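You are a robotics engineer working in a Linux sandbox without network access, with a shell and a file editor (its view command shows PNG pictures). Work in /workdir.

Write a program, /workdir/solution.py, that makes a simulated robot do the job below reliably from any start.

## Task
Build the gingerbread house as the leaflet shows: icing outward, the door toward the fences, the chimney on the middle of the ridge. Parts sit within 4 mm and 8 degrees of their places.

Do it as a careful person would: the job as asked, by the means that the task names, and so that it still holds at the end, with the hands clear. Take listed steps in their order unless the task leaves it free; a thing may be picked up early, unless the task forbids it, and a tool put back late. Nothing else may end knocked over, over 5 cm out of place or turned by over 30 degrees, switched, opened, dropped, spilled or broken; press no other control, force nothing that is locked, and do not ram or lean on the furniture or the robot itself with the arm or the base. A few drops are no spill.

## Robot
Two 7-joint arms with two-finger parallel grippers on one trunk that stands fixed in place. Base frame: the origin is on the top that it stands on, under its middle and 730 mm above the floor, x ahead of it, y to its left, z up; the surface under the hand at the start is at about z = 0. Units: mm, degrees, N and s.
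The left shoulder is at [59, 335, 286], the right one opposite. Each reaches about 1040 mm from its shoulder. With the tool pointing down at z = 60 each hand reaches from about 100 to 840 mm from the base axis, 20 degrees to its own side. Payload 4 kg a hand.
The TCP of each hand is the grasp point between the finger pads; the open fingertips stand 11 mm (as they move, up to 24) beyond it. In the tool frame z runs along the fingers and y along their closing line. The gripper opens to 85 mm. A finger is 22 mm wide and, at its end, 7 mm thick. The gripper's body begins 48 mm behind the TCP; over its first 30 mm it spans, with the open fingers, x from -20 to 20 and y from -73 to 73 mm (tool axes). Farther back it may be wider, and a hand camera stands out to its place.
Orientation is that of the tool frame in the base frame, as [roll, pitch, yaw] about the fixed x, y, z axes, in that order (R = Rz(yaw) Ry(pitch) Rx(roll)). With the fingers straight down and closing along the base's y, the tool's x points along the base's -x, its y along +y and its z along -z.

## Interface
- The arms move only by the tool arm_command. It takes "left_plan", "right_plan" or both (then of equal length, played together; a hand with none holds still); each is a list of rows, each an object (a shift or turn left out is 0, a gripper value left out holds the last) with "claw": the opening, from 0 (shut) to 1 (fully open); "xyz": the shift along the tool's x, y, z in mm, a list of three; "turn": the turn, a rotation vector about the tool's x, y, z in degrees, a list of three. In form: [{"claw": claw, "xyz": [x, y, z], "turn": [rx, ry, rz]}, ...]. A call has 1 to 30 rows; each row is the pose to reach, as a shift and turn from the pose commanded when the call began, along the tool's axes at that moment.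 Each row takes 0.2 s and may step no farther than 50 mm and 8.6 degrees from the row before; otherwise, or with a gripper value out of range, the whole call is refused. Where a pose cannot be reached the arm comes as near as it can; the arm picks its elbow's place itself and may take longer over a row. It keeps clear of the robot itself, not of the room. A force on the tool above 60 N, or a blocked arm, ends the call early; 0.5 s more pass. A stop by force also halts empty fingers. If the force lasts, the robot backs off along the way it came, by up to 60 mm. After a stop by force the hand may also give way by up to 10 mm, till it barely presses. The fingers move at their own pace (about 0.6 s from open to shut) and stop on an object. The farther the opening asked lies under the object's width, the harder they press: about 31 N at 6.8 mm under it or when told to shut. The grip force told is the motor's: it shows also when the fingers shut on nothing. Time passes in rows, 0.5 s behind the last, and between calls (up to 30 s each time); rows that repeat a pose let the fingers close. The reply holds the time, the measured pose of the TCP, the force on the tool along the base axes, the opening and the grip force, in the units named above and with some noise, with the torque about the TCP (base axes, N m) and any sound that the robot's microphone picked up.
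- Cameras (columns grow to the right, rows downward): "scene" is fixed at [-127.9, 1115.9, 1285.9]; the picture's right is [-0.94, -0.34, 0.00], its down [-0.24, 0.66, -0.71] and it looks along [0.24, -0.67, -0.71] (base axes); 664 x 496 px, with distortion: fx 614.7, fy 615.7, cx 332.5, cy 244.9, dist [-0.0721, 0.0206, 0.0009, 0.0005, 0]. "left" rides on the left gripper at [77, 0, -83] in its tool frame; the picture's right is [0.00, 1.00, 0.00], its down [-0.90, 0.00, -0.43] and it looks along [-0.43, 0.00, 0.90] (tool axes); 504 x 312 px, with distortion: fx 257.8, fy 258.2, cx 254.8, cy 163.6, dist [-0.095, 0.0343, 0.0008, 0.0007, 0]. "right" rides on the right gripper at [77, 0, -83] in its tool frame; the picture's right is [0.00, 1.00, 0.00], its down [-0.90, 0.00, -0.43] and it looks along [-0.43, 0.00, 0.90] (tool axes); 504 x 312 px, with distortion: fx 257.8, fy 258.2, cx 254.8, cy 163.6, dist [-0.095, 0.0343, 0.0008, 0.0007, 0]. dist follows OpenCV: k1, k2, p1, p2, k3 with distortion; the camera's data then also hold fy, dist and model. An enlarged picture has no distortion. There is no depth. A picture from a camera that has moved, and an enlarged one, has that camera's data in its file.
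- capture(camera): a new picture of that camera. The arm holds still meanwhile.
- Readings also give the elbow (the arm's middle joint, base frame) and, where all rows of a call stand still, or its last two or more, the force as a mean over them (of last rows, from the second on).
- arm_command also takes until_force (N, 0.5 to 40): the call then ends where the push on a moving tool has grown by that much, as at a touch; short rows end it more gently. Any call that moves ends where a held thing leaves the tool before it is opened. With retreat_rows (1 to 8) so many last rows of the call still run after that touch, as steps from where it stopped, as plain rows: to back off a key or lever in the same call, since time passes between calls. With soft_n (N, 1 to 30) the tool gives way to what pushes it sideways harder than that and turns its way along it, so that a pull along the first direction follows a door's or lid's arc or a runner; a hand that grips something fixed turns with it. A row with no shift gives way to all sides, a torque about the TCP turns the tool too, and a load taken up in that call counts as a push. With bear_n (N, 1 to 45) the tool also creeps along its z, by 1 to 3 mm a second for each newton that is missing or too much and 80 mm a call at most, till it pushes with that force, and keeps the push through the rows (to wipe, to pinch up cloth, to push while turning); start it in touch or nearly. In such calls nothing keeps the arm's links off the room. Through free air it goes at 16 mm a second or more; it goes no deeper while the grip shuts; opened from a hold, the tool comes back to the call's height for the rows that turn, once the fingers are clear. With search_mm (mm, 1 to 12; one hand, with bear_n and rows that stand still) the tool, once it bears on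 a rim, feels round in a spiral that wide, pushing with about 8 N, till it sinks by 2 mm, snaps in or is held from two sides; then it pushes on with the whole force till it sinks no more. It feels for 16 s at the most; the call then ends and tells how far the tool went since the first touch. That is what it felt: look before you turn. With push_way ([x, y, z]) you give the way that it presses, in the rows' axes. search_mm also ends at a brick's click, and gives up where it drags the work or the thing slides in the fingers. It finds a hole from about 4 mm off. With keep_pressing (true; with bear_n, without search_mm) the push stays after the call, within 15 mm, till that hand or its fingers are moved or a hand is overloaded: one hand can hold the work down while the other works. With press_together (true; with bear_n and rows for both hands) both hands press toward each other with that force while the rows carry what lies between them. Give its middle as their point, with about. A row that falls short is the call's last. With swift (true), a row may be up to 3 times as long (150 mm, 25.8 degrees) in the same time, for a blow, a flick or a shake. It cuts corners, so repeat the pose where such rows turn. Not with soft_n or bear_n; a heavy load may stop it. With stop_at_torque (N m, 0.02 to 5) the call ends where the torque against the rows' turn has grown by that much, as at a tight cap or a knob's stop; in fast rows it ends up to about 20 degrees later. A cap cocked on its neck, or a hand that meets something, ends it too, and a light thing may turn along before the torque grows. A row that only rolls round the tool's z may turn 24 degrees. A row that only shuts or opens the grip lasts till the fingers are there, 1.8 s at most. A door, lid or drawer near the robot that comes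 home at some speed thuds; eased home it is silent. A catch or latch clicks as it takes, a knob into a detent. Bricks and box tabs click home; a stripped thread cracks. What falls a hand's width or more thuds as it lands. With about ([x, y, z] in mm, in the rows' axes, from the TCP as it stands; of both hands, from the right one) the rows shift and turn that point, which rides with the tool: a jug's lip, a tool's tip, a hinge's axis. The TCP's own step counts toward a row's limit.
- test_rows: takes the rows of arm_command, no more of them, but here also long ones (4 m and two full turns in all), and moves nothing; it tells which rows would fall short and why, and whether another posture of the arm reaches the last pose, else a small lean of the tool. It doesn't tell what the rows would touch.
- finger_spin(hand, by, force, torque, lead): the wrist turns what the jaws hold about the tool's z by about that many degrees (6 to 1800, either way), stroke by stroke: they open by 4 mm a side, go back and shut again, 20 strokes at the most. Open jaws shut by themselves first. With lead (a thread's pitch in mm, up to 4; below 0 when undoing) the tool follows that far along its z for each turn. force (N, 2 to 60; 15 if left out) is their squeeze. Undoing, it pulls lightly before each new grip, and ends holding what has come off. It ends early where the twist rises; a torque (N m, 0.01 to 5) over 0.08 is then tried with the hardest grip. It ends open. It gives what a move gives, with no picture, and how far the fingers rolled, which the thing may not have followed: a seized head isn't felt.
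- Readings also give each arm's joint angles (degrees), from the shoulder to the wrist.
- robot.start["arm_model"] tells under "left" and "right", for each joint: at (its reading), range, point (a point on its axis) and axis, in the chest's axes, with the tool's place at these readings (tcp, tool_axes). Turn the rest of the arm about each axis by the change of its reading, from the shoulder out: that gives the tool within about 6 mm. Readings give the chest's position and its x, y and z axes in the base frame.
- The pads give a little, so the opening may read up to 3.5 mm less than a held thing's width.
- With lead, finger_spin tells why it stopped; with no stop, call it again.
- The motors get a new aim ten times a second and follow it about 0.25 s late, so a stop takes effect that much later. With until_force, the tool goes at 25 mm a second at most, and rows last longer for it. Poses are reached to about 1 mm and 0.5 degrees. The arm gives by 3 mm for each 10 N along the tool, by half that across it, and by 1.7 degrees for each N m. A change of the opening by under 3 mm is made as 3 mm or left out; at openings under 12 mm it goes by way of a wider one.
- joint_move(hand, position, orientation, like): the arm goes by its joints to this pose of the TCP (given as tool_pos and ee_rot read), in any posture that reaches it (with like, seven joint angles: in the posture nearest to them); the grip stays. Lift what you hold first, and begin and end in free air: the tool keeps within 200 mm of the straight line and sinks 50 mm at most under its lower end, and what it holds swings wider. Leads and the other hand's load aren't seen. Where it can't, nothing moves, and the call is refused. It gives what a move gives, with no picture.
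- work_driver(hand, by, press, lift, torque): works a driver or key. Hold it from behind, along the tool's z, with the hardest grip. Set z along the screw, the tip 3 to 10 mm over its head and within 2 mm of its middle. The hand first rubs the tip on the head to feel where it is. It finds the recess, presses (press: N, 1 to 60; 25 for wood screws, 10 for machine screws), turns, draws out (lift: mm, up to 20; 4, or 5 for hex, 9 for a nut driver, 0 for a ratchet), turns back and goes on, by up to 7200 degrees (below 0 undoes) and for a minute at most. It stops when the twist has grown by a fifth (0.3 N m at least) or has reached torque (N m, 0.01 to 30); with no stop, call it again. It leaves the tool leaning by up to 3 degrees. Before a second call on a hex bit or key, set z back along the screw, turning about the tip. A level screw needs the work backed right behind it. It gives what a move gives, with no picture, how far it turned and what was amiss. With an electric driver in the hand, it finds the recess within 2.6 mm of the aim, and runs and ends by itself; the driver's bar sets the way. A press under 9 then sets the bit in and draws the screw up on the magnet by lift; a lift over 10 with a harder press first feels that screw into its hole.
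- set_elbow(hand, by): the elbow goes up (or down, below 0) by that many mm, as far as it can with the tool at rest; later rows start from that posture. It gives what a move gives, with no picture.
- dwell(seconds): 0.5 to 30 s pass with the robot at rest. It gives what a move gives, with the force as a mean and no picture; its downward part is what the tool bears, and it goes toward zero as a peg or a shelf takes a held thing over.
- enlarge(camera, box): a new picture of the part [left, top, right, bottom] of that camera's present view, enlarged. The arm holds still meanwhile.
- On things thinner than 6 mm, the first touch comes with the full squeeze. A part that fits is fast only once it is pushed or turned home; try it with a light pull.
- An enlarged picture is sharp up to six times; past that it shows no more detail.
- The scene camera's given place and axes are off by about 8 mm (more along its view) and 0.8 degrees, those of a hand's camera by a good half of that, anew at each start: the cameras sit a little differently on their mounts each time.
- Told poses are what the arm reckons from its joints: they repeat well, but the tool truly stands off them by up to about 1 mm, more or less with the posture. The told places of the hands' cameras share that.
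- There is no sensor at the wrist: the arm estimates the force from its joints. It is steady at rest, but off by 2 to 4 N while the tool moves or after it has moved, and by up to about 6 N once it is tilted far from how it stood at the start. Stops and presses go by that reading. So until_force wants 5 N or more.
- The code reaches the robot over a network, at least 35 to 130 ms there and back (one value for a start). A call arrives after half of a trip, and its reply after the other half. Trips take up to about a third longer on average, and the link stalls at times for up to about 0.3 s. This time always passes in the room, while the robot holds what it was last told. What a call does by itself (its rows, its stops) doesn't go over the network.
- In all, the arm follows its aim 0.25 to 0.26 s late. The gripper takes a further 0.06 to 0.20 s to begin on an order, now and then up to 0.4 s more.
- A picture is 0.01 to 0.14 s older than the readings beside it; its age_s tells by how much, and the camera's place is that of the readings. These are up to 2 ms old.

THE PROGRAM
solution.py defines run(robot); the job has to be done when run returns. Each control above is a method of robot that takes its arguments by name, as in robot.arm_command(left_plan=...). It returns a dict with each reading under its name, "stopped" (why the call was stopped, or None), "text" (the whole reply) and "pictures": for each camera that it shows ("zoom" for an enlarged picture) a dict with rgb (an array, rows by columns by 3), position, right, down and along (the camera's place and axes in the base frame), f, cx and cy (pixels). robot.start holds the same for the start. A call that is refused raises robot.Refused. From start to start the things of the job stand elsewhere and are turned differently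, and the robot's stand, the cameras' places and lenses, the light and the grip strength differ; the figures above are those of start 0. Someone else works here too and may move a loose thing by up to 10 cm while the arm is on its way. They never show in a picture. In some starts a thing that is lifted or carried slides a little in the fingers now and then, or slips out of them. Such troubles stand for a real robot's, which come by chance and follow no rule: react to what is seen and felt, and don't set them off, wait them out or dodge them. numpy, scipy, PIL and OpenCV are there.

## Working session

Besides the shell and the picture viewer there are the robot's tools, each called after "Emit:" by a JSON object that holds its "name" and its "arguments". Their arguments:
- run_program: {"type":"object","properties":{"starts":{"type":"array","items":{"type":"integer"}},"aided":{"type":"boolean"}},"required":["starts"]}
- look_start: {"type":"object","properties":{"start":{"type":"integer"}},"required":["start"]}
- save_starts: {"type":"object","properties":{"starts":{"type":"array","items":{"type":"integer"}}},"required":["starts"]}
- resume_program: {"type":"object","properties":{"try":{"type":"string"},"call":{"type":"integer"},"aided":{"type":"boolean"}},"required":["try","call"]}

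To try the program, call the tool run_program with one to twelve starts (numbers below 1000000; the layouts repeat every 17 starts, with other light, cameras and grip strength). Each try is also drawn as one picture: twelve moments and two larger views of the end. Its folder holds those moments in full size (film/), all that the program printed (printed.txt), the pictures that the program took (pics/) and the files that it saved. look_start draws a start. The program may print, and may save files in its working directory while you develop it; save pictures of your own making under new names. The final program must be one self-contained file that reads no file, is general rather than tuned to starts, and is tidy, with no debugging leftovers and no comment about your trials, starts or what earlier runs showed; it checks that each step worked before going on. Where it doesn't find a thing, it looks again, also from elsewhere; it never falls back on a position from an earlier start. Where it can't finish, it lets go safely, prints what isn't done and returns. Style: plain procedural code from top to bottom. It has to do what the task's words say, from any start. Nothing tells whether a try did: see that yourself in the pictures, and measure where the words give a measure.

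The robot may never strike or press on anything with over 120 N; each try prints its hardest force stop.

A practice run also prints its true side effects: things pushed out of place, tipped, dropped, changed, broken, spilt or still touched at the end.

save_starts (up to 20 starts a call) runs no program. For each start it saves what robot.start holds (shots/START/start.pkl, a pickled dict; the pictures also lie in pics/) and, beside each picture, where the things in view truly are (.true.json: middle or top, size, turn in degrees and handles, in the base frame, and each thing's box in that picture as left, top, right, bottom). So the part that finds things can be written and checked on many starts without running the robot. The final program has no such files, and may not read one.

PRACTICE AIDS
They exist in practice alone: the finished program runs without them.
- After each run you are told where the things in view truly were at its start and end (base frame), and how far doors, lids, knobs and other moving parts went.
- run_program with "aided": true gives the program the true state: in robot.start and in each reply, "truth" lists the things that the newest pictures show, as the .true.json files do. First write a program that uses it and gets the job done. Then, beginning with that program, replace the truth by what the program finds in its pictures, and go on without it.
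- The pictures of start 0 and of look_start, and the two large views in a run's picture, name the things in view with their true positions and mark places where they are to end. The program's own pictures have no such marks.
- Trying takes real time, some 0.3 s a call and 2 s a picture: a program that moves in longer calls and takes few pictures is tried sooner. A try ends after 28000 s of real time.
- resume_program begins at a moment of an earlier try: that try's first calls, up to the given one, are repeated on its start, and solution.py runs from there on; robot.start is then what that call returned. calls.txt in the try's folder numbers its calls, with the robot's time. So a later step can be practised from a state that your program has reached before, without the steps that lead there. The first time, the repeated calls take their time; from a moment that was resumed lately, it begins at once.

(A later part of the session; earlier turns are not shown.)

```bash
cd /workdir && cat dev/f_find.py
```

```text
# ---------------------------------------------------------------- looking

def robot_balls():
    return np.vstack([STAND, *map(arm_balls, SIDE)])


def view_of(hand, picture):
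    """A view from a hand's camera, whose told places lie steadily beside those that follow from the tool's."""
    S['strays'][hand].append(picture['position'] - put(tool(hand), CAMERA))
    return make_view({**picture, 'position': picture['position'] - np.mean(S['strays'][hand], 0)}, hand, robot_balls())


def eye_of(hand, T):
    return T @ S['eye'][hand] @ step_of(S['mount'][hand])


def snap(hand, point=None, radius=0.):
    """A view from a hand's camera: the whole picture, or what lies within radius of a point, enlarged."""
    if point is not None:
        lens, p = S['robot'].start['pictures'][hand], put(inv(eye_of(hand, tool(hand))), point)
        slant, size = p[:2] / max(p[2], 20), np.array(lens['rgb'].shape[1::-1])
        bend = np.polyval([lens['dist'][1], lens['dist'][0], 1], min(slant @ slant, 1.5))
        half = np.minimum(max(radius * lens['f'] / max(p[2], 20), 42), size / 2)
        mid = np.clip(slant * bend * lens['f'] + [lens['cx'], lens['cy']], half, size - half)
        if half[0] < size[0] * .4:
            box = np.r_[mid - half, mid + half].round().astype(int).tolist()
            return view_of(hand, S['robot'].enlarge(camera=hand, box=box)['pictures']['zoom'])
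    return view_of(hand, S['robot'].capture(camera=hand)['pictures'][hand])


def go_look(hand, point, merit, reaches=(260, 330), rolls=range(0, 360, 45)):
    """Takes a hand's camera to the free place around a point that has the most merit for the least travel."""
    now, mount, options = np.array(S['reading'][hand + '_joint angles']), turn(x=-12) @ inv(S['eye'][hand]), []
    for reach, rise, around in product(reaches, (25, 40, 55, 70, 84), range(0, 360, 20)):
        sight = shift(*point) @ turn(z=around) @ turn(y=90 + rise) @ shift(z=-reach)
        poses = [sight @ turn(z=roll) @ mount for roll in rolls]
        poses = [(T, q) for T in poses for q in [forward(hand, T)] if q is not None]
        if poses:
            worth = merit(sight[:3, 3])
            options += [(np.abs(q - now).max() / 250 - worth, T, q) for T, q in poses]
    scene = riding_on(hand), standing(), rest_of_robot(hand)
    free = (T for _, T, q in sorted(options, key=lambda o: o[0]) if gaps(hand, [q], *scene)[0] > 30)
    for i, T in enumerate(islice(free, 16)):
        stops = route(hand, T, 300 if i % 4 == 3 else 40)
        if stops:
            return follow(hand, stops)
    raise Hitch('no free place to look from')


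def look_along(hand, point, around, rise, reach, rolls=range(0, 360, 45)):
    """Looks at a point as nearly as can be in the given direction."""
    way = (turn(z=around) @ turn(y=90 + rise))[:3, 2]
    go_look(hand, point, lambda eye: -angle(point - eye, way) / 10, [reach], rolls)


def insight(kind, T, eye, solids, balls):
    """How much a view from eye would tell about each of a piece's shifts and turns."""
    m = MODELS[kind]
    E, local, across = (a[::2] for a in facing_edges(kind, put(inv(T), eye)))
    lifted = local + np.where(E[:, 12:13] == OUTLINE, across * .8, E[:, 6:9] * .5)
    seen = ~hidden(put(T, lifted), {'camera': shift(*eye), 'balls': balls}, solids_of(kind, T) + solids)
    J = np.c_[across, np.cross(local - m['mid'], across) / m['radius']][seen]
    return J.T @ J * min(1, 250 / np.linalg.norm(eye - T[:3, 3]))


def look_at(hand, kind, T, solids, eyes=(), balls=None):
    """Goes where a piece shows best, given the places that it is already seen from."""
    balls = np.vstack([STAND, arm_balls(OTHER[hand])]) if balls is None else balls
    solids = [(s, at) for s, at in solids if np.linalg.norm(at[:3, 3] - T[:3, 3]) < 260]
    known = np.eye(6) + sum(insight(kind, T, eye, solids, balls) for eye in eyes)
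    go_look(hand, middle(kind, T), lambda eye: np.linalg.slogdet(known + insight(kind, T, eye, solids, balls))[1] / 4)


def middle(kind, T):
    return put(T, MODELS[kind]['mid'])


def close_up(hand, kind, T):
    return snap(hand, middle(kind, T), MODELS[kind]['radius'] + 30)


def anchored(view, solids):
    """Corrects a view's camera so that the base shows just where it is taken to be."""
    seen = fit('base', S['bases'][view['hand']], [view], solids[1:], (1.2, 1.2, 1.2, .2, .2, .2), (4, 2.5, 1.5), view['camera'])[0]
    view['camera'] = S['base'] @ inv(seen) @ view['camera']
    return view


def agreement(kind, T, views, solids, share):
    """How sure a fit is, from 0 to 1. Colours change with the light, so they count less where the edges fit well."""
    return share * max(soft(looks_right(kind, T, views, solids), 0, .5), soft(share, .7, 1))


def sunk(kind, T):
    """How far a pose would take a piece into the table or under the floor of the base's slots."""
    skin = moved_balls(T, MODELS[kind]['skin'])
    over_base = (np.abs(put(inv(S['base']), skin[:, :3])[:, :2]) < [100, 122]).all(1)
    return (over_base * (BOARD + 8) + skin[:, 3] - skin[:, 2]).max()


def best_fit(piece, starts, views, slack, about=None):
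    """Fits a piece from one start after another until a fit is good. Gives the best pose and how sure it is."""
    kind, solids, best = piece['kind'], standing(piece), (None, -1.)
    for T in starts:
        T, share, count = fit(kind, T @ piece['dent'], views, solids, slack, about=about)
        sure = agreement(kind, T, views, solids, share) * soft(count, 5, 25) * soft(sunk(kind, T), 6, 2.5)
        if sure > best[1] + .1:
            best = T @ inv(piece['dent']), sure
        if best[1] > .65:
            break
    return best


# ---------------------------------------------------------------- finding

def find_base():
    """Finds the base in the first pictures, or else from higher up and farther out."""
    views = [view_of(hand, S['robot'].start['pictures'][hand]) for hand in SIDE]
    for move in (shift(-90, 0, 80), shift(-50, 0, 80), shift(x=180), None):
        for _, T in sweep('base', resting('base', np.eye(4), BOARD, range(0, 360, 4)), views, [], (150, 600, -225, 225), 4):
            fits = [fit('base', T, [v], [], (15, 15, 10, 1, 1, 5), (14, 8, 5, 3, 2, 1.5)) for v in views]
            T, share, count = max(fits, key=lambda f: f[1] * min(f[2], 200))
            if share > .8 and count > 100:
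                return shift(*T[:2, 3], BOARD + 22) @ turn(z=np.degrees(np.arctan2(T[1, 0], T[0, 0])))
        if move is not None:
            for hand in SIDE:
                glide(hand, move @ S['aim'][hand], 30)
            views = [snap(hand) for hand in SIDE]
    raise Hitch('the base is nowhere to be seen')


def calibrate_camera(hand):
    """Looks at the base from several sides. Gives the base as this hand sees it."""
    views = []
    for sides in (((0, 55), (60, 84), (100, 55), (180, 70), (260, 70)), ((220, 55), (140, 70), (40, 55))):
        for around, rise in sides:
            look_along(hand, S['base'][:3, 3], around * SIDE[hand], rise, 300, [90])
            views.append(snap(hand))
        white_balance(hand, views, S['base'])
        base, share = calibrate(hand, views, S['base'])
        if share > .6:
            return base
    raise Hitch('the %s camera does not show the base well enough' % hand)


def survey(hand, turned=0):
    """Views of a hand's half of the work space."""
    side, views = SIDE[hand], []
    for x, y, around, rise in ((-100, 180, 180, 84), (-110, 370, 180, 84), (75, 265, 15, 55)):
        point = put(S['base'], [x, y * side, -10])
        look_along(hand, point, (around + turned) * side, rise, 340)
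        views += [snap(hand), snap(hand, point, 130)]
    return views


def upright(kind, T):
    """Whether a piece stands in a rack or a slot."""
    return kind in FOOT and T[2, 2] > .98


def rack_under(kind, T):
    s = block(oblong(-10, 10, -FOOT[kind] - 7, FOOT[kind] + 7), 0, 14, WHITE, 0)
    return [(s, T @ s['at'])]


def laid_out(kind):
    """The poses in which a piece may be waiting."""
    if kind == 'roof':
        return resting(kind, np.eye(4), BOARD - 4, range(0, 180, 5))
    if kind == 'chimney':
        return resting(kind, np.eye(4), BOARD, range(0, 180, 15)) + resting(kind, turn(x=90), 2, range(0, 360, 10))
    return resting(kind, np.eye(4), BOARD, [apart(np.eye(4), S['base'])[5]])


def anyhow(kind, floors=(BOARD - 2,)):
    """The poses in which a piece may be found after it has fallen or been moved."""
    tips = TIPS.get(kind, [turn(y=90), turn(y=-90)])
    return laid_out(kind) + [T for tip, floor in product(tips, floors) for T in resting(kind, tip, floor, range(0, 360, 8))]


def likely(kind, rests, views, region, count):
    """The likeliest poses of a piece in some views, each with a rating, the best first."""
    solids, found = standing(), []
    for score, T in sweep(kind, rests, views, solids, region, count + 4):
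        racked = upright(kind, T)
        near = solids + (rack_under(kind, T) if racked else [])
        T, share, _ = fit(kind, T, views, near, (8, 8, .5, .5, .5, 3) if racked else (8, 8, 6, 8, 8, 8))
        found.append((10 * score * share * looks_right(kind, T, views, near), T))
    return sorted(found, key=lambda f: -f[0])


def work_space():
    x, y = S['base'][:2, 3]
    return x - 250, x + 175, y - 450, y + 450


def take_stock(views):
    """Gives each piece the pose that the views suggest; of two alike, the one on its own side."""
    for kind in ('roof', 'wall', 'door gable', 'window gable', 'fir', 'lamp', 'fence', 'chimney'):
        pieces = [p for p in S['pieces'] if p['kind'] == kind]
        found = [T for rating, T in likely(kind, laid_out(kind), views, work_space(), len(pieces)) if rating > .5]
        for piece, T in zip(pieces, sorted(found[:len(pieces)], key=lambda T: -T[1, 3])):
            piece['T'] = T
            S['fixed'] += rack_under(kind, T) if kind in FOOT else []


def nearer_hand(point):
    return 'left' if point[1] > 0 else 'right'


def square_at(kind, T, reach):
    x, y, _ = middle(kind, T)
    return x - reach, x + reach, y - reach, y + reach


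def guesses(kind, T, views, solids):
    """Poses to start a fit from: the given one, those beside it, and what a search around it turns up."""
    for d in ((0, 0, 0), (6, 0, 0), (-6, 0, 0), (0, 6, 0), (0, -6, 0)):
        yield shift(*d) @ T
    for _, found in sweep(kind, anyhow(kind, FLOORS), views, solids, square_at(kind, T, 74), 3):
        yield found


def confirm(piece, T):
    """Looks closely whether a piece is at or near a pose. If so, sets its pose and gives the views."""
    kind, solids, views = piece['kind'], standing(piece), []
    hand = nearer_hand(middle(kind, T))
    park(OTHER[hand])
    jaws(hand, 85)
    for enough in (.3, .4):
        look_at(hand, kind, T, solids, [v['camera'][:3, 3] for v in views])
        views.append(close_up(hand, kind, T))
        T, sure = best_fit(piece, guesses(kind, T, views, solids), views, (6, 6, 6, 8, 8, 8))
        if sure < enough:
            return None
    piece['T'] = T
    return views


def look_around(hand, point):
    """Views of what lies around a point on the board."""
    views = []
    for way, rise in ((180, 84), (60 * SIDE[hand], 55)):
        look_along(hand, point, way, rise, 340)
        views += [snap(hand), snap(hand, point, 130)]
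    return views


def search(piece):
    """Searches for a piece, first around where it was last seen. Gives close views of it, or None."""
    kind, last, found = piece['kind'], piece['last seen'], []
    first = nearer_hand(middle(kind, last))
    for hand, turned, enough in ((first, None, 1), (first, 0, 1), (OTHER[first], 0, .5), (first, 70, .5), (OTHER[first], 70, .15)):
        park(OTHER[hand])
        jaws(hand, 85)
        if turned is None:
            views = look_around(hand, middle(kind, last) * [1, 1, 0] + BOARD * UP)
            found += likely(kind, anyhow(kind, FLOORS), views, square_at(kind, last, 149), 2)
        else:
            found += likely(kind, anyhow(kind), survey(hand, turned), work_space(), 1)
        found.sort(key=lambda f: -f[0])
        for _ in range(3):
            views = found and found[0][0] > enough and confirm(piece, found.pop(0)[1])
            if views:
                return views


def locate(piece):
    """Makes sure where a piece is; while that is unknown, the arms keep high. Gives close views of it."""
    views = piece['T'] is not None and confirm(piece, piece['T'])
    if not views:
        if piece['T'] is not None:
            piece['last seen'], piece['T'] = piece['T'], None
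        S['unseen'] = True
        try:
            views = search(piece)
        finally:
            S['unseen'] = False
    if not views:
        raise Hitch('it is nowhere to be seen')
    return views
```

```bash
cd /workdir && cat dev/g_build.py
```

```text
# ---------------------------------------------------------------- grips and ways

def grips(point, yaws, leans, depth, width, cost=0., top=np.eye(4)):
    """Grips from a piece's top whose fingertips end `depth` beyond a point; at yaw 0 they close along its y."""
    return [dict(pose=shift(*point) @ top @ turn(z=yaw) @ turn(y=180 + lean) @ shift(z=depth - fingertip(width)),
                 width=width, cost=cost + abs(lean) / 20) for yaw in yaws for lean in leans]


def face_grips(z, depth, asides=(0,)):
    """Grips on the faces of a standing plate, so far to the side of its middle."""
    return [g for y in asides for g in grips((0, y, z), FACES, (*SLIGHT, 8, -8), depth, 7, abs(y) / 8)]


def edge_grips(y, z, yaw, width):
    """Grips on the edges of a plate that lies on either face."""
    return [g for side, mirror, lean, short in product((1, -1), (1, -1) if y else [1], (0, 15, -15), (0, 1.5))
            for g in grips((-2 * side, y * mirror, z), (yaw * mirror * side, yaw * mirror * side + 180), [lean],
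                           -abs(lean) / 7 - short, width, 3 + 3.5 * short, turn(y=90 * side))]


def chimney_grips(z, leans, depth, cost):
    """Grips on either pair of the chimney's sides; from above they meet its cap, which is wider."""
    cap = 2.5 * (z > 20)
    return grips((0, 0, z), FACES, leans, depth, 26 + cap, cost) + grips((0, 0, z), ENDS, leans, depth, 32 + cap, cost + .5)


FACES, ENDS, ROUND = (90, 270), (0, 180), range(0, 360, 30)
SLIGHT, ABOVE, ASIDE = (0, 15, -15, 30, -30), (0, 20, -20, 45, -45), (60, -60, 75, -75, 90, -90)
BELOW = (*range(90, 160, 10), 180, *range(-150, -80, 10))
GABLE = face_grips(103, 19)
GRIPS = {
    'door gable': GABLE,
    'window gable': GABLE,
    'wall': face_grips(52, 19, (0, 14, -14)) + edge_grips(25, 36.5, 90, 73),
    'roof': grips((0, 0, 16), ROUND, [0], 6.5, 21) + grips((0, 0, 17), ROUND, [20, -20], 3.5, 21, 4),
    'chimney': (chimney_grips(31, ABOVE, 10, 0) + chimney_grips(39, ABOVE, 6, 2) + chimney_grips(31, ASIDE, 4, 0)
                + chimney_grips(31, ASIDE, -3, 2) + chimney_grips(14, BELOW, 3, 0) + chimney_grips(14, BELOW, -5, 2)
                + [g for x in (90, -90) for g in grips((0, 0, 23.5), ENDS, SLIGHT + ABOVE[3:], -2, 47, 2, turn(x=x))]),
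    'fir': face_grips(60, 19) + edge_grips(0, 4, 0, 18),
    'lamp': grips((0, 0, 67.3), ROUND, (0, -20, -45), 12, 17) + grips((0, 0, 30), ROUND, (90, -90), 3.5, 9.5),
    'fence': face_grips(32, 11, (0, 7, -7, 12, -12, 20, -20)) + edge_grips(22, 20, 90, 40) + edge_grips(0, 14, 0, 70),
}

# The last poses on the way into place, as shifts and turns from it. A wall goes down between the gables at a slant.
SLOT = [(0, 0, 18, 0, 0, 0), (0, 0, 0, 0, 0, 0)]
WAYS = {'wall': [(0, 0, 20, 0, 0, 25), *SLOT], 'roof': [(-2.5, 0, 4, 0, 0, 0), (-.5, 0, .4, 0, 0, 0)],
        'chimney': [(0, 0, 7, 0, 0, 0), (0, 0, .5, 0, 0, 0)]}
# For plates, candy and blocks: the width up to which a row holds, the force that is enough, and the mm to try.
SQUEEZES = [(10, 2, (.8, 1, 1, 1.2, 1.4, 1.7, 2.2, 3)), (22, 5, (3, 3.5, 4, 5, 6)), (85, 3, (2.3, 2.9, 3.5, 4.2, 5, 6))]
ATTEMPTS = 8
NUDGES = [(0, 0), (1, 0), (-1, 0), (0, 1.1), (0, -1.1), (1.8, .8), (-1.8, -.8)]


def goal_of(piece):
    return S['base'] @ piece['goal']


def way_in(piece):
    return [goal_of(piece) @ step_of(d) for d in WAYS.get(piece['kind'], SLOT)]


def taking(hand, piece, grip):
    """The room for taking a piece with a grip, and the tool's poses before, at and after that."""
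    at, solids, wide = piece['T'] @ grip['pose'], standing(piece), hand_balls(min(grip['width'] + 16, 85))
    if room_along(hand, [at], wide, solids) < 0:
        return -99., None
    up = piece['T'][:3, 2] if upright(piece['kind'], piece['T']) else UP
    before = stand_off(hand, at, -at[:3, 2], wide, standing())
    after = before is not None and stand_off(hand, at, up, loaded(grip['width'], piece['kind'], inv(grip['pose'])), solids)
    if before is None or after is None:
        return -99., None
    room = min(room_along(hand, [before, at], wide, solids), room_along(hand, [at, after], hand_balls(grip['width']), solids))
    return room, [before, at, after]


def setting(hand, piece, way, in_hand, width):
    """The room for setting a held piece down along a way, and the tool's poses over it, on it and after it."""
    kind, solids, wide = piece['kind'], standing(piece), hand_balls(min(width + 12, 85))
    poses = [T @ inv(in_hand) for T in way]
    hover = stand_off(hand, poses[0], UP, loaded(width, kind, in_hand), solids)
    away = stand_off(hand, poses[-1], -poses[-1][:3, 2], wide, solids + solids_of(kind, way[-1]))
    if hover is None or away is None:
        return -99., None
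    room = min(room_along(hand, [hover, *poses], hand_balls(width), solids), room_along(hand, [poses[-1], away], wide, solids))
    return room, [hover, *poses, away]


def roomiest(options, room_of):
    """Of options that begin with a cost, the one whose room is worth most (8 mm are enough) less its cost."""
    best, score = None, -np.inf
    for option in sorted(options, key=lambda o: o[0]):
        if 8 - option[0] <= score:
            break
        room = room_of(*option[1:])
        worth = np.interp(room, [.5, 4, 8], [-8, 4, 8]) - option[0]
        if room > .5 and worth > score:
            best, score = option[1:], worth
    return best


def best_way_round(hand, piece, way, in_hand, width):
    """Of the like ways round in which a held piece may be set down, the best as a pose in the hand; or None."""
    now, options = np.array(S['reading'][hand + '_joint angles']), []
    for same in MODELS[piece['kind']]['same']:
        q = joints_for(hand, way[-1] @ inv(in_hand @ same))
        options += [(np.abs(q - now).max() / 150, in_hand @ same)] if q is not None else []
    best = roomiest(options, lambda held: setting(hand, piece, way, held, width)[0])
    return best and best[0]


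def swept(T, opening, back):
    return np.vstack([moved_balls(T @ shift(z=-d), hand_balls(min(opening, 85))) for d in np.arange(0, back + 1, 6)])


def meeting(hand, piece, in_hand, width):
    """A grip with which the other hand can take a held piece over and set it down, and where that can be; or None."""
    other, kind, solids, options = OTHER[hand], piece['kind'], standing(piece), []
    holding, leaving = swept(inv(in_hand), width, 0), swept(inv(in_hand), width + 12, 48)
    for grip in GRIPS[kind]:
        gap = min(ball_gap(holding, swept(grip['pose'], grip['width'] + 12, 48)).min(),
                  ball_gap(leaving, swept(grip['pose'], grip['width'], 0)).min())
        options += [(grip['cost'] - min(gap, 12) / 2, grip)] if gap > 3 else []
    spots = S['dice'].uniform([-130, -240, 70], [60, 240, 280], (3000, 3))
    poses = [S['base'] @ shift(*spot) @ turn(*turned) @ shift(*-MODELS[kind]['mid'])
             for spot, turned in zip(spots, Rotation.random(len(spots), S['dice']).as_rotvec(degrees=True))]
    poses = [(T, q) for T in poses for q in [forward(hand, T @ inv(in_hand))] if q is not None]
    for _, grip in sorted(options, key=lambda o: o[0]):
        if best_way_round(other, piece, way_in(piece), inv(grip['pose']), grip['width']) is None:
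            continue
        both = [(T, q, r) for T, q in poses for r in [forward(other, T @ grip['pose'])] if r is not None]
        for T, q, r in sorted(both, key=lambda b: b[0][2, 3] / 2 + np.abs(b[1][4:]).sum() / 3 + np.abs(b[2][4:]).sum() / 3):
            giver, taker = T @ inv(in_hand), T @ grip['pose']
            rooms = (room_along(hand, [giver, giver @ shift(z=-60)], loaded(width, kind, in_hand), solids),
                     room_along(other, [taker, taker @ shift(z=-60)], hand_balls(85), solids),
                     ball_gap(arm_at(hand, q, hand_balls(width)[-8:]), arm_at(other, r, hand_balls(width)[-8:])).min())
            if min(rooms) > 25:
                return grip, T
    return None


def choose_grip(piece):
    """The hand and grip that take a piece to its place, or else to where the other hand can take it over; or None."""
    firsts, options = [], []
    for hand, grip in product(SIDE, GRIPS[piece['kind']]):
        q = joints_for(hand, piece['T'] @ grip['pose'])
        if q is None:
            continue
        cost = grip['cost'] + (hand != nearer_hand(piece['T'][:3, 3]))
        firsts.append((cost + max(q[1], 30) / 20 + abs(q[6]) / 150, hand, grip))
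        for same in MODELS[piece['kind']]['same']:
            r = joints_for(hand, goal_of(piece) @ same @ grip['pose'])
            if r is not None:
                options.append((cost + np.abs(q - r).max() / 150 + max(q[1], r[1], 30) / 20, hand, grip, inv(same @ grip['pose'])))

    def direct(hand, grip, in_hand):
        room = taking(hand, piece, grip)[0]
        return room if room < .5 else min(room, setting(hand, piece, way_in(piece), in_hand, grip['width'])[0])

    def handed_over(hand, grip):
        room = taking(hand, piece, grip)[0]
        return room if room > .5 and meeting(hand, piece, inv(grip['pose']), grip['width']) else -99.

    best = roomiest(options, direct) or roomiest(firsts, handed_over)
    return best and best[:2]


# ---------------------------------------------------------------- handling

def squeeze(hand, piece, grip):
    """Grips a piece evenly and just hard enough to carry it, since gingerbread dents. Tells whether the fingers met it."""
    width = grip['width']
    enough, unders = next(row[1:] for row in SQUEEZES if width < row[0])
    for _ in range(3):
        aside = apart(tool(hand), piece['T'] @ grip['pose'])[1]
        if abs(aside) > .4:
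            glide(hand, S['aim'][hand] @ shift(y=aside))
    for under in unders:
        jaws(hand, width - under)
        if enough < S['reading'][hand + '_grasp_force'] < 15:
            return S['reading'][hand + '_opening'] < width + 3
        jaws(hand, width + 8)
    return False


def hold(hand, piece, width):
    """Notes how a piece sits in the fingers, and whether their opening shows that it has been pressed thinner."""
    in_hand, opening = inv(tool(hand)) @ piece['T'], S['reading'][hand + '_opening']
    piece.update({'in hand': in_hand, 'width': width, 'opening': opening})
    thickness = (opening + .3) / width + .02
    if .6 < thickness < .96 and piece['kind'] != 'lamp':
        piece['dent'] = inv(in_hand) @ np.diag([1, thickness, 1, 1]) @ in_hand
    S['held'][hand] = piece


def holder():
    return next(iter(S['held']), None)


def let_go(hand, width):
    S['held'].pop(hand, None)
    jaws(hand, width + 4)
    jaws(hand, width + 12)


def still_there(hand, piece, views):
    """Sees from where the hand is that a loose piece has not been moved, and refines its pose."""
    kind, T, solids = piece['kind'], piece['T'] @ piece['dent'], standing(piece)
    view = close_up(hand, kind, T)
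    seen, share, count = fit(kind, T, [view], solids, (2, 2, 2, 2, 2, 2), (4, 2.5, 1.5))
    gone = agreement(kind, T, [view], solids, share) < .25 or np.linalg.norm(middle(kind, seen) - middle(kind, T)) > 5
    if gone and count > 15 and not upright(kind, T):
        return False
    views.append(view)
    piece['T'] = fit(kind, T, views, solids, (3, 3, 3, 3, 3, 3), (2.5, 1.5, 1.5))[0] @ inv(piece['dent'])
    return True


def close_in(hand, at):
    """Moves the open fingers onto the line of a grip and then along it. Tells whether they got there."""
    glide(hand, at @ shift(z=apart(at, S['aim'][hand])[2]))
    return glide(hand, at, 4, True) or np.linalg.norm(apart(at, tool(hand))[:3]) < 2.5


def pick(piece, views):
    """Takes a piece that some views show and lifts it clear."""
    choice = choose_grip(piece)
    if not choice:
        raise Hitch('there is no room to take it')
    hand, grip = choice
    before, at, after = taking(hand, piece, grip)[1]
    jaws(hand, grip['width'] + 16)
    claim(hand, [before, at, after], riding_on(hand))
    travel(hand, before)
    if not still_there(hand, piece, views):
        raise Hitch('it has been moved')
    if not (close_in(hand, piece['T'] @ grip['pose']) and still_there(hand, piece, views) and squeeze(hand, piece, grip)):
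        jaws(hand, grip['width'] + 16)
        glide(hand, before)
        raise Hitch('the fingers missed it')
    hold(hand, piece, grip['width'])
    piece['taken from'] = piece['T']
    glide(hand, shift(*after[:3, 3] - at[:3, 3]) @ S['aim'][hand], 6)


def watch(piece):
    """Views of a piece from both hands, tied to the base."""
    return [anchored(close_up(hand, piece['kind'], piece['T']), standing()) for hand in SIDE]


def measure_held(hand, piece):
    """Measures how a piece sits in the fingers; it may have slid or swung in them, and it is squashed a little."""
    T, squash = tool(hand), np.diag([1, 1 - .005 * S['reading'][hand + '_grasp_force'], 1, 1])
    pads, roll = T @ shift(z=12), 6 if piece['kind'] == 'lamp' else 1.5
    slips = [(slide, swing) for swing in (0, 9, -9, 20, -20, 35, -35) for slide in (0, 8, 16)]
    starts = [shift(z=-slide) @ pads @ turn(y=swing) @ shift(z=-12) @ squash @ piece['in hand'] for slide, swing in slips]
    seen, sure = best_fit(piece, starts, watch(piece), (4, 1, 5, roll, 8, roll), pads)
    if sure < .35:
        raise Hitch('it cannot be made out in the fingers')
    piece['in hand'] = step_of(apart(T @ squash, seen))
    piece['T'] = T @ piece['in hand']


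def present(hand, piece, poses, watched):
    """Carries a piece to the first of some poses of the tool, brings the other camera up, and measures the piece."""
    claim(hand, poses, riding_on(hand))
    travel(hand, poses[0])
    jaws(OTHER[hand], 85)
    hiding = np.vstack([STAND, arm_at(hand, joints_for(hand, watched), hand_balls(piece['width']))])
    look_at(OTHER[hand], piece['kind'], watched @ piece['in hand'], standing(piece), [eye_of(hand, watched)[:3, 3]], hiding)
    measure_held(hand, piece)


def hand_over(hand, piece):
    """Passes a piece to the other hand, which can set it down."""
    other, found = OTHER[hand], meeting(hand, piece, piece['in hand'], piece['width'])
    if not found:
        raise Hitch('there is no way to set it down')
    grip, offered = found[0], found[1] @ inv(piece['in hand'])
    present(hand, piece, [offered], offered)
    S['claimed'][hand] = []
    before = piece['T'] @ grip['pose'] @ shift(z=-60)
    jaws(other, grip['width'] + 12)
    travel(other, before)
    measure_held(hand, piece)
    if not (close_in(other, piece['T'] @ grip['pose']) and squeeze(other, piece, grip)):
        jaws(other, grip['width'] + 12)
        glide(other, before)
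        raise Hitch('the other hand missed it')
    let_go(hand, piece['width'])
    hold(other, piece, grip['width'])
    glide(hand, S['aim'][hand] @ shift(z=-60), 6)
    measure_held(other, piece)


def line_up(hand, piece, target, slack):
    """Brings a held piece to a pose by sight, if it can to within slack (mm across, mm along, degrees)."""
    for _ in range(3):
        T = target @ inv(piece['in hand'])
        if np.linalg.norm(apart(target, piece['T'])[3:]) < .5:
            T = shift(*tool(hand)[:3, 3] - S['aim'][hand][:3, 3] + target[:3, 3] - piece['T'][:3, 3]) @ S['aim'][hand]
        free = glide(hand, T, 4, True)
        measure_held(hand, piece)
        d = apart(target, piece['T'])
        misses = np.array([np.linalg.norm(d[:2]), abs(d[2]), np.linalg.norm(d[3:])]) - slack
        if misses.max() < 0 or not free:
            break
    return misses.max() < 1.5


def sink(hand, piece, above, goal):
    """Lowers a piece that is lined up above its goal, into a slot in two goes. Tells whether it got down."""
    out = unit(above[:3, 3] - goal[:3, 3])

    def height():
        return (piece['T'][:3, 3] - goal[:3, 3]) @ out

    for level in (9.5, 0) if height() > 14 else [0]:
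        glide(hand, along_way(S['aim'][hand], out, level - height()), 2, True)
        measure_held(hand, piece)
        if height() > level + 2:
            return False
    return True


def place(hand, piece, way):
    """Carries a piece over the start of a way and sets it down along that, while the other hand's camera watches."""
    in_hand = best_way_round(hand, piece, way, piece['in hand'], piece['width'])
    if in_hand is None:
        raise Hitch('there is no room to set it down')
    piece['in hand'], piece['T'] = in_hand, tool(hand) @ in_hand
    poses = setting(hand, piece, way, in_hand, piece['width'])[1]
    present(hand, piece, poses, poses[-3])
    room, poses = setting(hand, piece, way, piece['in hand'], piece['width'])
    if room < -1:
        raise Hitch('it has turned too far in the fingers')
    way_back = [poses[0]]
    glide(hand, poses[0])
    for T in way[:-2]:
        if not line_up(hand, piece, T, (1.5, 3, 2)):
            break
        way_back.append(S['aim'][hand])
    else:
        for nudge in NUDGES:
            if not line_up(hand, piece, way[-2] @ shift(*nudge), (.7, 1.2, .9)):
                break
            above = S['aim'][hand]
            if sink(hand, piece, *way[-2:]):
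                let_go(hand, piece['width'])
                glide(hand, S['aim'][hand] @ shift(z=apart(*poses[-2:])[2]), 6)
                return
            glide(hand, above, 4)
            measure_held(hand, piece)
    for T in way_back[::-1]:
        glide(hand, T, 4)
    raise Hitch('it does not go in')


def put_back(hand, piece):
    place(hand, piece, [shift(z=height) @ piece['taken from'] for height in (18, .5)])


def lay_down(hand, piece):
    """Lets go of a piece where it was taken from, or else on what lies under it."""
    try:
        put_back(hand, piece)
    except Hitch:
        start, drop = S['aim'][hand], 0
        while room_along(hand, [shift(z=-drop - 2) @ start], riding_on(hand), standing(piece)) > 0:
            drop += 2
        glide(hand, shift(z=-drop) @ start, 6, True)
        let_go(hand, piece['width'])
        glide(hand, S['aim'][hand] @ shift(z=-50), 6)


def off_place(piece):
    """How far a piece is from its place, in mm and degrees."""
    kind, goal = piece['kind'], goal_of(piece)
    turned = min(np.linalg.norm(apart(goal @ same, piece['T'])[3:]) for same in MODELS[kind]['same'])
    return (np.linalg.norm(middle(kind, goal) - middle(kind, piece['T'])),
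            angle(goal[:3, 2], piece['T'][:3, 2]) if kind == 'lamp' else turned)


def sits_right(piece, views, spare):
    """Measures a piece that has been set down, which may have tipped since, and judges it with mm to spare."""
    starts = [piece['T'] @ turn(x, y) for x, y in ((0, 0), (0, 10), (0, -10), (10, 0), (-10, 0))]
    piece['T'], sure = best_fit(piece, starts, views, (3, 3, 3, 8, 8, 4))
    distance, turned = off_place(piece)
    return sure > .35 and distance < 4 - spare and turned < 8 - 2 * spare


# ---------------------------------------------------------------- the job

def make_pieces():
    """The pieces in the leaflet's order, with their places on the base."""
    sides = (('left', 1), ('right', -1))
    rows = [('door gable', 'door gable', shift(-15.1, 0, -14)),
            ('window gable', 'window gable', shift(85, 0, -14) @ turn(z=180))]
    rows += [(name + ' wall', 'wall', shift(35, 56.5 * s, -14) @ turn(z=-90 * s)) for name, s in sides]
    rows += [(name + ' roof', 'roof', shift(35, 35.6 * s, 84) @ turn(x=-40 * s) @ turn(z=90 * s)) for name, s in sides]
    rows += [('chimney', 'chimney', shift(35, 0, 112.5))]
    rows += [(name + ' fir', 'fir', shift(-50, 98 * s, -14)) for name, s in sides]
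    rows += [('lamp', 'lamp', shift(-53, 40, -14))]
    rows += [(name + ' fence', 'fence', shift(-87, 55 * s, -14)) for name, s in sides]
    return [{'name': name, 'kind': kind, 'goal': goal, 'T': None, 'last seen': goal, 'dent': np.eye(4), 'done': False}
            for name, kind, goal in rows]


def begin(robot):
    S.clear()
    S.update(robot=robot, reading=robot.start, pieces=make_pieces(), fixed=[], held={}, dice=np.random.default_rng(1))
    S['aim'] = {hand: tool(hand) for hand in SIDE}
    S['jaws'] = {hand: 85 for hand in SIDE}
    S['claimed'] = {hand: [] for hand in SIDE}
    S['mount'] = {hand: np.zeros(6) for hand in SIDE}
    S['balance'] = {hand: np.ones(3, np.float32) for hand in SIDE}
    S['strays'] = {hand: [] for hand in SIDE}
    S['eye'] = {hand: inv(tool(hand)) @ view_of(hand, robot.start['pictures'][hand])['told'] for hand in SIDE}


def get_bearings():
    S['base'] = find_base()
    S['fixed'] = solids_of('base', S['base'])
    S['unseen'] = True
    S['bases'], views = {}, []
    for hand in ('right', 'left'):
        park(OTHER[hand])
        S['bases'][hand] = calibrate_camera(hand)
        views += survey(hand)
    S['base'] = between(*S['bases'].values(), .5)
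    S['fixed'] = solids_of('base', S['base'])
    S['unseen'] = False
    take_stock(views)


def near_place(piece):
    return piece['T'] is not None and not holder() and off_place(piece)[0] < 10


def try_piece(piece, spare):
    """Brings a piece to its place from wherever it is, unless a closer look shows it there. Tells whether it sits right."""
    if not holder():
        views = locate(piece)
        if near_place(piece) and sits_right(piece, [anchored(view, standing()) for view in views], spare):
            return True
        pick(piece, views)
    if best_way_round(holder(), piece, way_in(piece), piece['in hand'], piece['width']) is None:
        hand_over(holder(), piece)
    place(holder(), piece, way_in(piece))
    return sits_right(piece, watch(piece), spare)


def fit_in(piece):
    """Tries a piece until it sits right, every other time with a fresh grip."""
    for attempt in range(ATTEMPTS):
        try:
            if holder() and attempt % 2 == 0:
                put_back(holder(), piece)
            piece['done'] = try_piece(piece, 1.7 if attempt < 2 else 1)
        except Hitch as hitch:
            print('%s: %s' % (piece['name'], hitch))
        S['claimed'] = {hand: [] for hand in SIDE}
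        if piece['done']:
            return
    if not near_place(piece):
        raise Hitch('giving up at the ' + piece['name'])


def inspect():
    """Looks at the house from all round; pieces that no longer sit right count as not done."""
    views, centre = [], put(S['base'], [0, 0, 50])
    for hand in SIDE:
        park(OTHER[hand])
        jaws(hand, 85)
        for around, rise in ((-35, 45), (-115, 35)):
            look_along(hand, centre, around * SIDE[hand], rise, 340)
            views.append(anchored(snap(hand, centre, 125), standing()))
    for piece in S['pieces']:
        piece['done'] = piece['done'] and sits_right(piece, views, .7)


def run(robot):
    begin(robot)
    try:
        get_bearings()
        for stage in (S['pieces'][:4], S['pieces']):
            for _ in range(3):
                for piece in stage:
                    if not piece['done']:
                        fit_in(piece)
                inspect()
                if all(piece['done'] for piece in stage):
                    break
    except Hitch as hitch:
        print(hitch)
    try:
        for hand, piece in list(S['held'].items()):
            lay_down(hand, piece)
        for hand in SIDE if 'base' in S else []:
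            park(hand)
    except Hitch as hitch:
        print(hitch)
    undone = [p['name'] for p in S['pieces'] if not p['done']]
    print('Not done: ' + ', '.join(undone) if undone else 'The house is built.')
```

```bash
cd /workdir && cat dev/z_log.py dev/rep.py dev/tr.py dev/cen.py
```

```text
# ================================================================ development logging
import pickle as _pk, time as _tm, traceback as _tb
np.set_printoptions(precision=1, suppress=True, linewidth=200)
_L = {'f': None, 'truth': [], 'views': [], 'n': 0}
_NAME = {'wall': 'gingerbread wall', 'fir': 'gingerbread fir', 'fence': 'gingerbread fence', 'roof': 'gingerbread roof',
         'chimney': 'gingerbread chimney', 'lamp': 'candy lamp', 'base': 'slotted base'}
def _log(*a):
    if _L['f'] is None: _L['f'] = open('log.txt', 'w'); _L['t0'] = _tm.time(); _L['d'] = open('dump.pkl', 'wb')
    print('%4.0f' % S['reading']['t'], *a, file=_L['f'], flush=True)
def _dump(tag, **k):
    if _L['f'] is None: _log('')
    _pk.dump(dict(tag=tag, t=S['reading']['t'], **k), _L['d']); _L['d'].flush()
def _state():
    return {k: v for k, v in S.items() if k not in ('robot', 'reading')}
def _true(kind, T):
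    c = [t for t in _L['truth'] if t['name'] == _NAME.get(kind, kind)]
    if not c or T is None: return ''
    t = min(c, key=lambda t: np.linalg.norm(middle(kind, T) - t['centre']))
    return 'true %s yaw %.0f tilt %.0f err %s' % ([int(x) for x in t['centre']], t['yaw'], t['tilt'], middle(kind, T) - t['centre'])
def _pose(kind, T):
    return '%s %s' % (middle(kind, T), Rotation.from_matrix(T[:3, :3]).as_euler('xyz', degrees=True))
class _Robot:
    def __init__(s, r): s.r, s.start, s.Refused = r, r.start, r.Refused
    def __getattr__(s, name):
        def call(**k):
            try: out = getattr(s.r, name)(**k)
            except s.r.Refused as e:
                _log('REFUSED', name, str(e)[:200]); raise
            _L['n'] += 1
            if out.get('truth'): _L['truth'] = out['truth']
            extra = [l for l in out.get('text', '').split('\n') if l.startswith(('heard', 'hardest', 'stopped'))]
            extra = [l for l in extra if not l.startswith('hardest') or l != _L.get('hard')]
            for l in extra:
                if l.startswith('hardest'): _L['hard'] = l
            if extra: _log('  #%d' % _L['n'], name, [l[:110] for l in extra])
            return out
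        return call
def _wrap(name):
    def deco(f):
        old = globals()[name]
        globals()[name] = lambda *a, **k: f(old, *a, **k)
    return deco
@_wrap('make_view')
def _(old, picture, hand, balls):
    v = old(picture, hand, balls); v['id'] = len(_L['views']); _L['views'].append(0)
    _dump('view', id=v['id'], hand=hand, balls=balls.astype(np.float32), pic={**picture, 'rgb': cv2.imencode('.png', picture['rgb'])[1]}, truth=_L['truth'])
    return v
@_wrap('best_fit')
def _(old, piece, starts, views, slack, about=None):
    used = []; kind = piece['kind']
    T, sure = old(piece, (used.append(s) or s for s in starts), views, slack, about); starts = used
    _dump('fit', name=piece['name'], kind=kind, starts=starts, views=[(v['id'], v['camera']) for v in views], slack=slack, about=about, T=T, sure=sure, state=_state())
    _L['fit'] = 'v%s n%d sure %.2f moved %s' % ([v['id'] for v in views], len(starts), sure, apart(starts[0], T))
    return T, sure
@_wrap('calibrate')
def _(old, hand, views, base):
    b, share = old(hand, views, base); _log('calibrate', hand, '%.2f' % share, S['mount'][hand], apart(np.eye(4), b), _true('base', b)); return b, share
@_wrap('take_stock')
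def _(old, views):
    _dump('stock', views=[(v['id'], v['camera']) for v in views], state=_state())
    old(views)
    for p in S['pieces']: _log('stock', p['name'], p['T'] is not None and _pose(p['kind'], p['T']))
@_wrap('likely')
def _(old, kind, rests, views, region, count):
    _dump('likely', kind=kind, views=[(v['id'], v['camera']) for v in views], state=_state())
    out = old(kind, rests, views, region, count); _log('  likely', kind, ['%.2f %s' % (r, middle(kind, T).round().astype(int)) for r, T in out[:4]]); return out
@_wrap('confirm')
def _(old, piece, T):
    out = old(piece, T); _log('  confirm', bool(out), _L.get('fit'), _true(piece['kind'], piece['T'] if out else T)); return out
@_wrap('choose_grip')
def _(old, piece):
    r = old(piece)
    if r: Z = piece['T'] @ r[1]['pose']; _log('  grip', r[0], 'w', r[1]['width'], 'lean %.0f yaw %.0f' % (angle(r[1]['pose'][:3, 2], -UP), np.degrees(np.arctan2(Z[1, 0], Z[0, 0]))))
    return r
@_wrap('still_there')
def _(old, hand, piece, views):
    T = piece['T']; out = old(hand, piece, views); _log('  still', out, 'v%d' % (len(_L['views']) - 1), apart(T, piece['T']), _true(piece['kind'], piece['T'])); return out
@_wrap('squeeze')
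def _(old, hand, piece, grip):
    _L['sq'] = []; a = apart(tool(hand), piece['T'] @ grip['pose'])[1]; out = old(hand, piece, grip)
    _log('  squeeze', out, grip['width'], 'aside %.1f>%.1f' % (a, apart(tool(hand), piece['T'] @ grip['pose'])[1]), *_L['sq'][::2]); return out
@_wrap('jaws')
def _(old, hand, opening):
    old(hand, opening); _L.setdefault('sq', []).append('%.1f:%.1f/%.1f' % (opening, S['reading'][hand + '_opening'], S['reading'][hand + '_grasp_force']))
@_wrap('measure_held')
def _(old, hand, piece):
    try: old(hand, piece)
    finally: _log('    held', _L.get('fit'), '| goal', apart(goal_of(piece) @ min(MODELS[piece['kind']]['same'], key=lambda s: np.linalg.norm(apart(goal_of(piece) @ s, piece['T'])[3:])), piece['T']), _true(piece['kind'], piece['T']))
@_wrap('line_up')
def _(old, hand, piece, target, slack):
    out = old(hand, piece, target, slack); _log('  lined', out, apart(target, piece['T'])); return out
@_wrap('sink')
def _(old, hand, piece, above, goal):
    out = old(hand, piece, above, goal); _log('  sink', piece['name'], out, apart(goal, piece['T']), S['reading'][hand + '_grasp_force']); return out
@_wrap('hand_over')
def _(old, hand, piece):
    _log('  HANDOVER', piece['name'], 'call', _L['n']); return old(hand, piece)
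@_wrap('inspect')
def _(old):
    _log('== inspect call', _L['n']); _dump('piece', name='inspect', call=_L['n'], state=_state()); return old()
@_wrap('sits_right')
def _(old, piece, views, spare):
    out = old(piece, views, spare); _log('  sits', piece['name'], out, np.array(off_place(piece)), _L.get('fit'), _true(piece['kind'], piece['T'])); return out
@_wrap('fit_in')
def _(old, piece):
    _log('==', piece['name'], 'call', _L['n'], 'real %.0f' % (_tm.time() - _L['t0'])); _dump('piece', name=piece['name'], call=_L['n'], state=_state()); return old(piece)
_init = Hitch.__init__
def _hitch(self, *a): _log('  HITCH', *a); _init(self, *a)
Hitch.__init__ = _hitch
@_wrap('run')
def _(old, robot):
    try: old(_Robot(robot))
    except Exception:
        _log('CRASH', _tb.format_exc()); raise
    _log('END', [p['name'] for p in S['pieces'] if not p['done']], 'real %.0f' % (_tm.time() - _L['t0']))
# short report of a run: rep.py PREFIX
import sys,glob,re
for d in sorted(glob.glob(f'/workdir/runs/{sys.argv[1]}_start*'),key=lambda d:int(d.split('start')[1])):
    L=open(d+'/log.txt').read().split('\n'); name=''; ev=[]; sits=[]
    for l in L:
        p=l.split()
        if len(p)>2 and p[1]=='==': name=' '.join(p[2:p.index('call')])
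        if 'HITCH' in l or 'CRASH' in l or 'REFUSED' in l: ev.append('%s[%s] %s'%(name,p[0],' '.join(p[2:])[:40]))
        if re.search(r'sits .* False',l): ev.append('%s[%s] %s'%(name,p[0],' '.join(p[1:])[:42]))
        if re.search(r'sink .* False',l): ev.append('%s[%s] sinkF'%(name,p[0]))
        if 'confirm False' in l: ev.append('%s[%s] confF'%(name,p[0]))
        if 'heard' in l: ev.append('%s[%s] %s'%(name,p[0],l[l.index('heard'):][:40]))
    print(d.split('/')[-1],L[-2][:60],'|','; '.join(ev))
# changes of true positions of placed pieces over time
exec(open('/workdir/dev/t.py').read())
for run in sys.argv[1:]:
    D=load(run); last={}; name=''; out=[]
    B=[t['centre'] for d in D if d['tag']=='view' for t in d['truth'] if t['name']=='slotted base'][0]
    for d in D:
        if d['tag']=='piece': name=d['name']; done={p['kind'] for p in d['state']['pieces'] if p['done']}-{p['kind'] for p in d['state']['pieces'] if not p['done']}
        if d['tag']=='view' and name:
            for t in d['truth']:
                k=KIND.get(t['name'])
                if k in done and k in('roof','chimney','door gable'):
                    key=(k,t['centre'][1]>B[1] if k=='roof' else 0); c=tuple(int(x) for x in np.array(t['centre'])-B)[:2]
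                    if key in last and last[key]!=c: out.append('%s[%.0f v%d] %s %s>%s'%(name,d['t'],d['id'],k[:4],last[key],c))
                    last[key]=c
    print(run,'; '.join(out).replace(', ',','))
exec(open('/workdir/dev/t.py').read())
import glob
al=[]
for run in sorted(glob.glob(f'/workdir/runs/{sys.argv[1]}_start*')):
    D=load(run.split('/')[-1]); out={'left':[],'right':[]}; new=False
    for d in D:
        if d['tag']=='piece': new=True
        if d['tag']=='fit' and d['about'] is not None and new and d['kind'] in FOOT and d['kind']!='lamp':
            new=False; hand=next(iter(d['state']['held']))
            def off(T):
                P=inv(d['about'])@T; n=np.cross(P[:3,1],P[:3,2]); return (n@P[:3,3])/n[1]
            own=get_own=None
            S.update(d['state']); V=[v for v in get_views(D,d['views']) if v['hand']==hand]
            V[0]['camera']=V[0]['told']@step_of(S['mount'][hand])
            o=fit(d['kind'],d['T'],V,standing(S['held'][hand]),(.1,2,.1,.1,.1,.1),(2.5,1.5,1.5),d['about'])[0]
            out[hand].append((off(d['starts'][0]),off(d['T']),off(o)))
    for h in SIDE:
        a=np.array(out[h]); al.append(a[:4]); print(run.split('_')[-1],h,'believed',a[:,0].round(1),'both',a[:,1].round(1),'own',a[:,2].round(1))
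```

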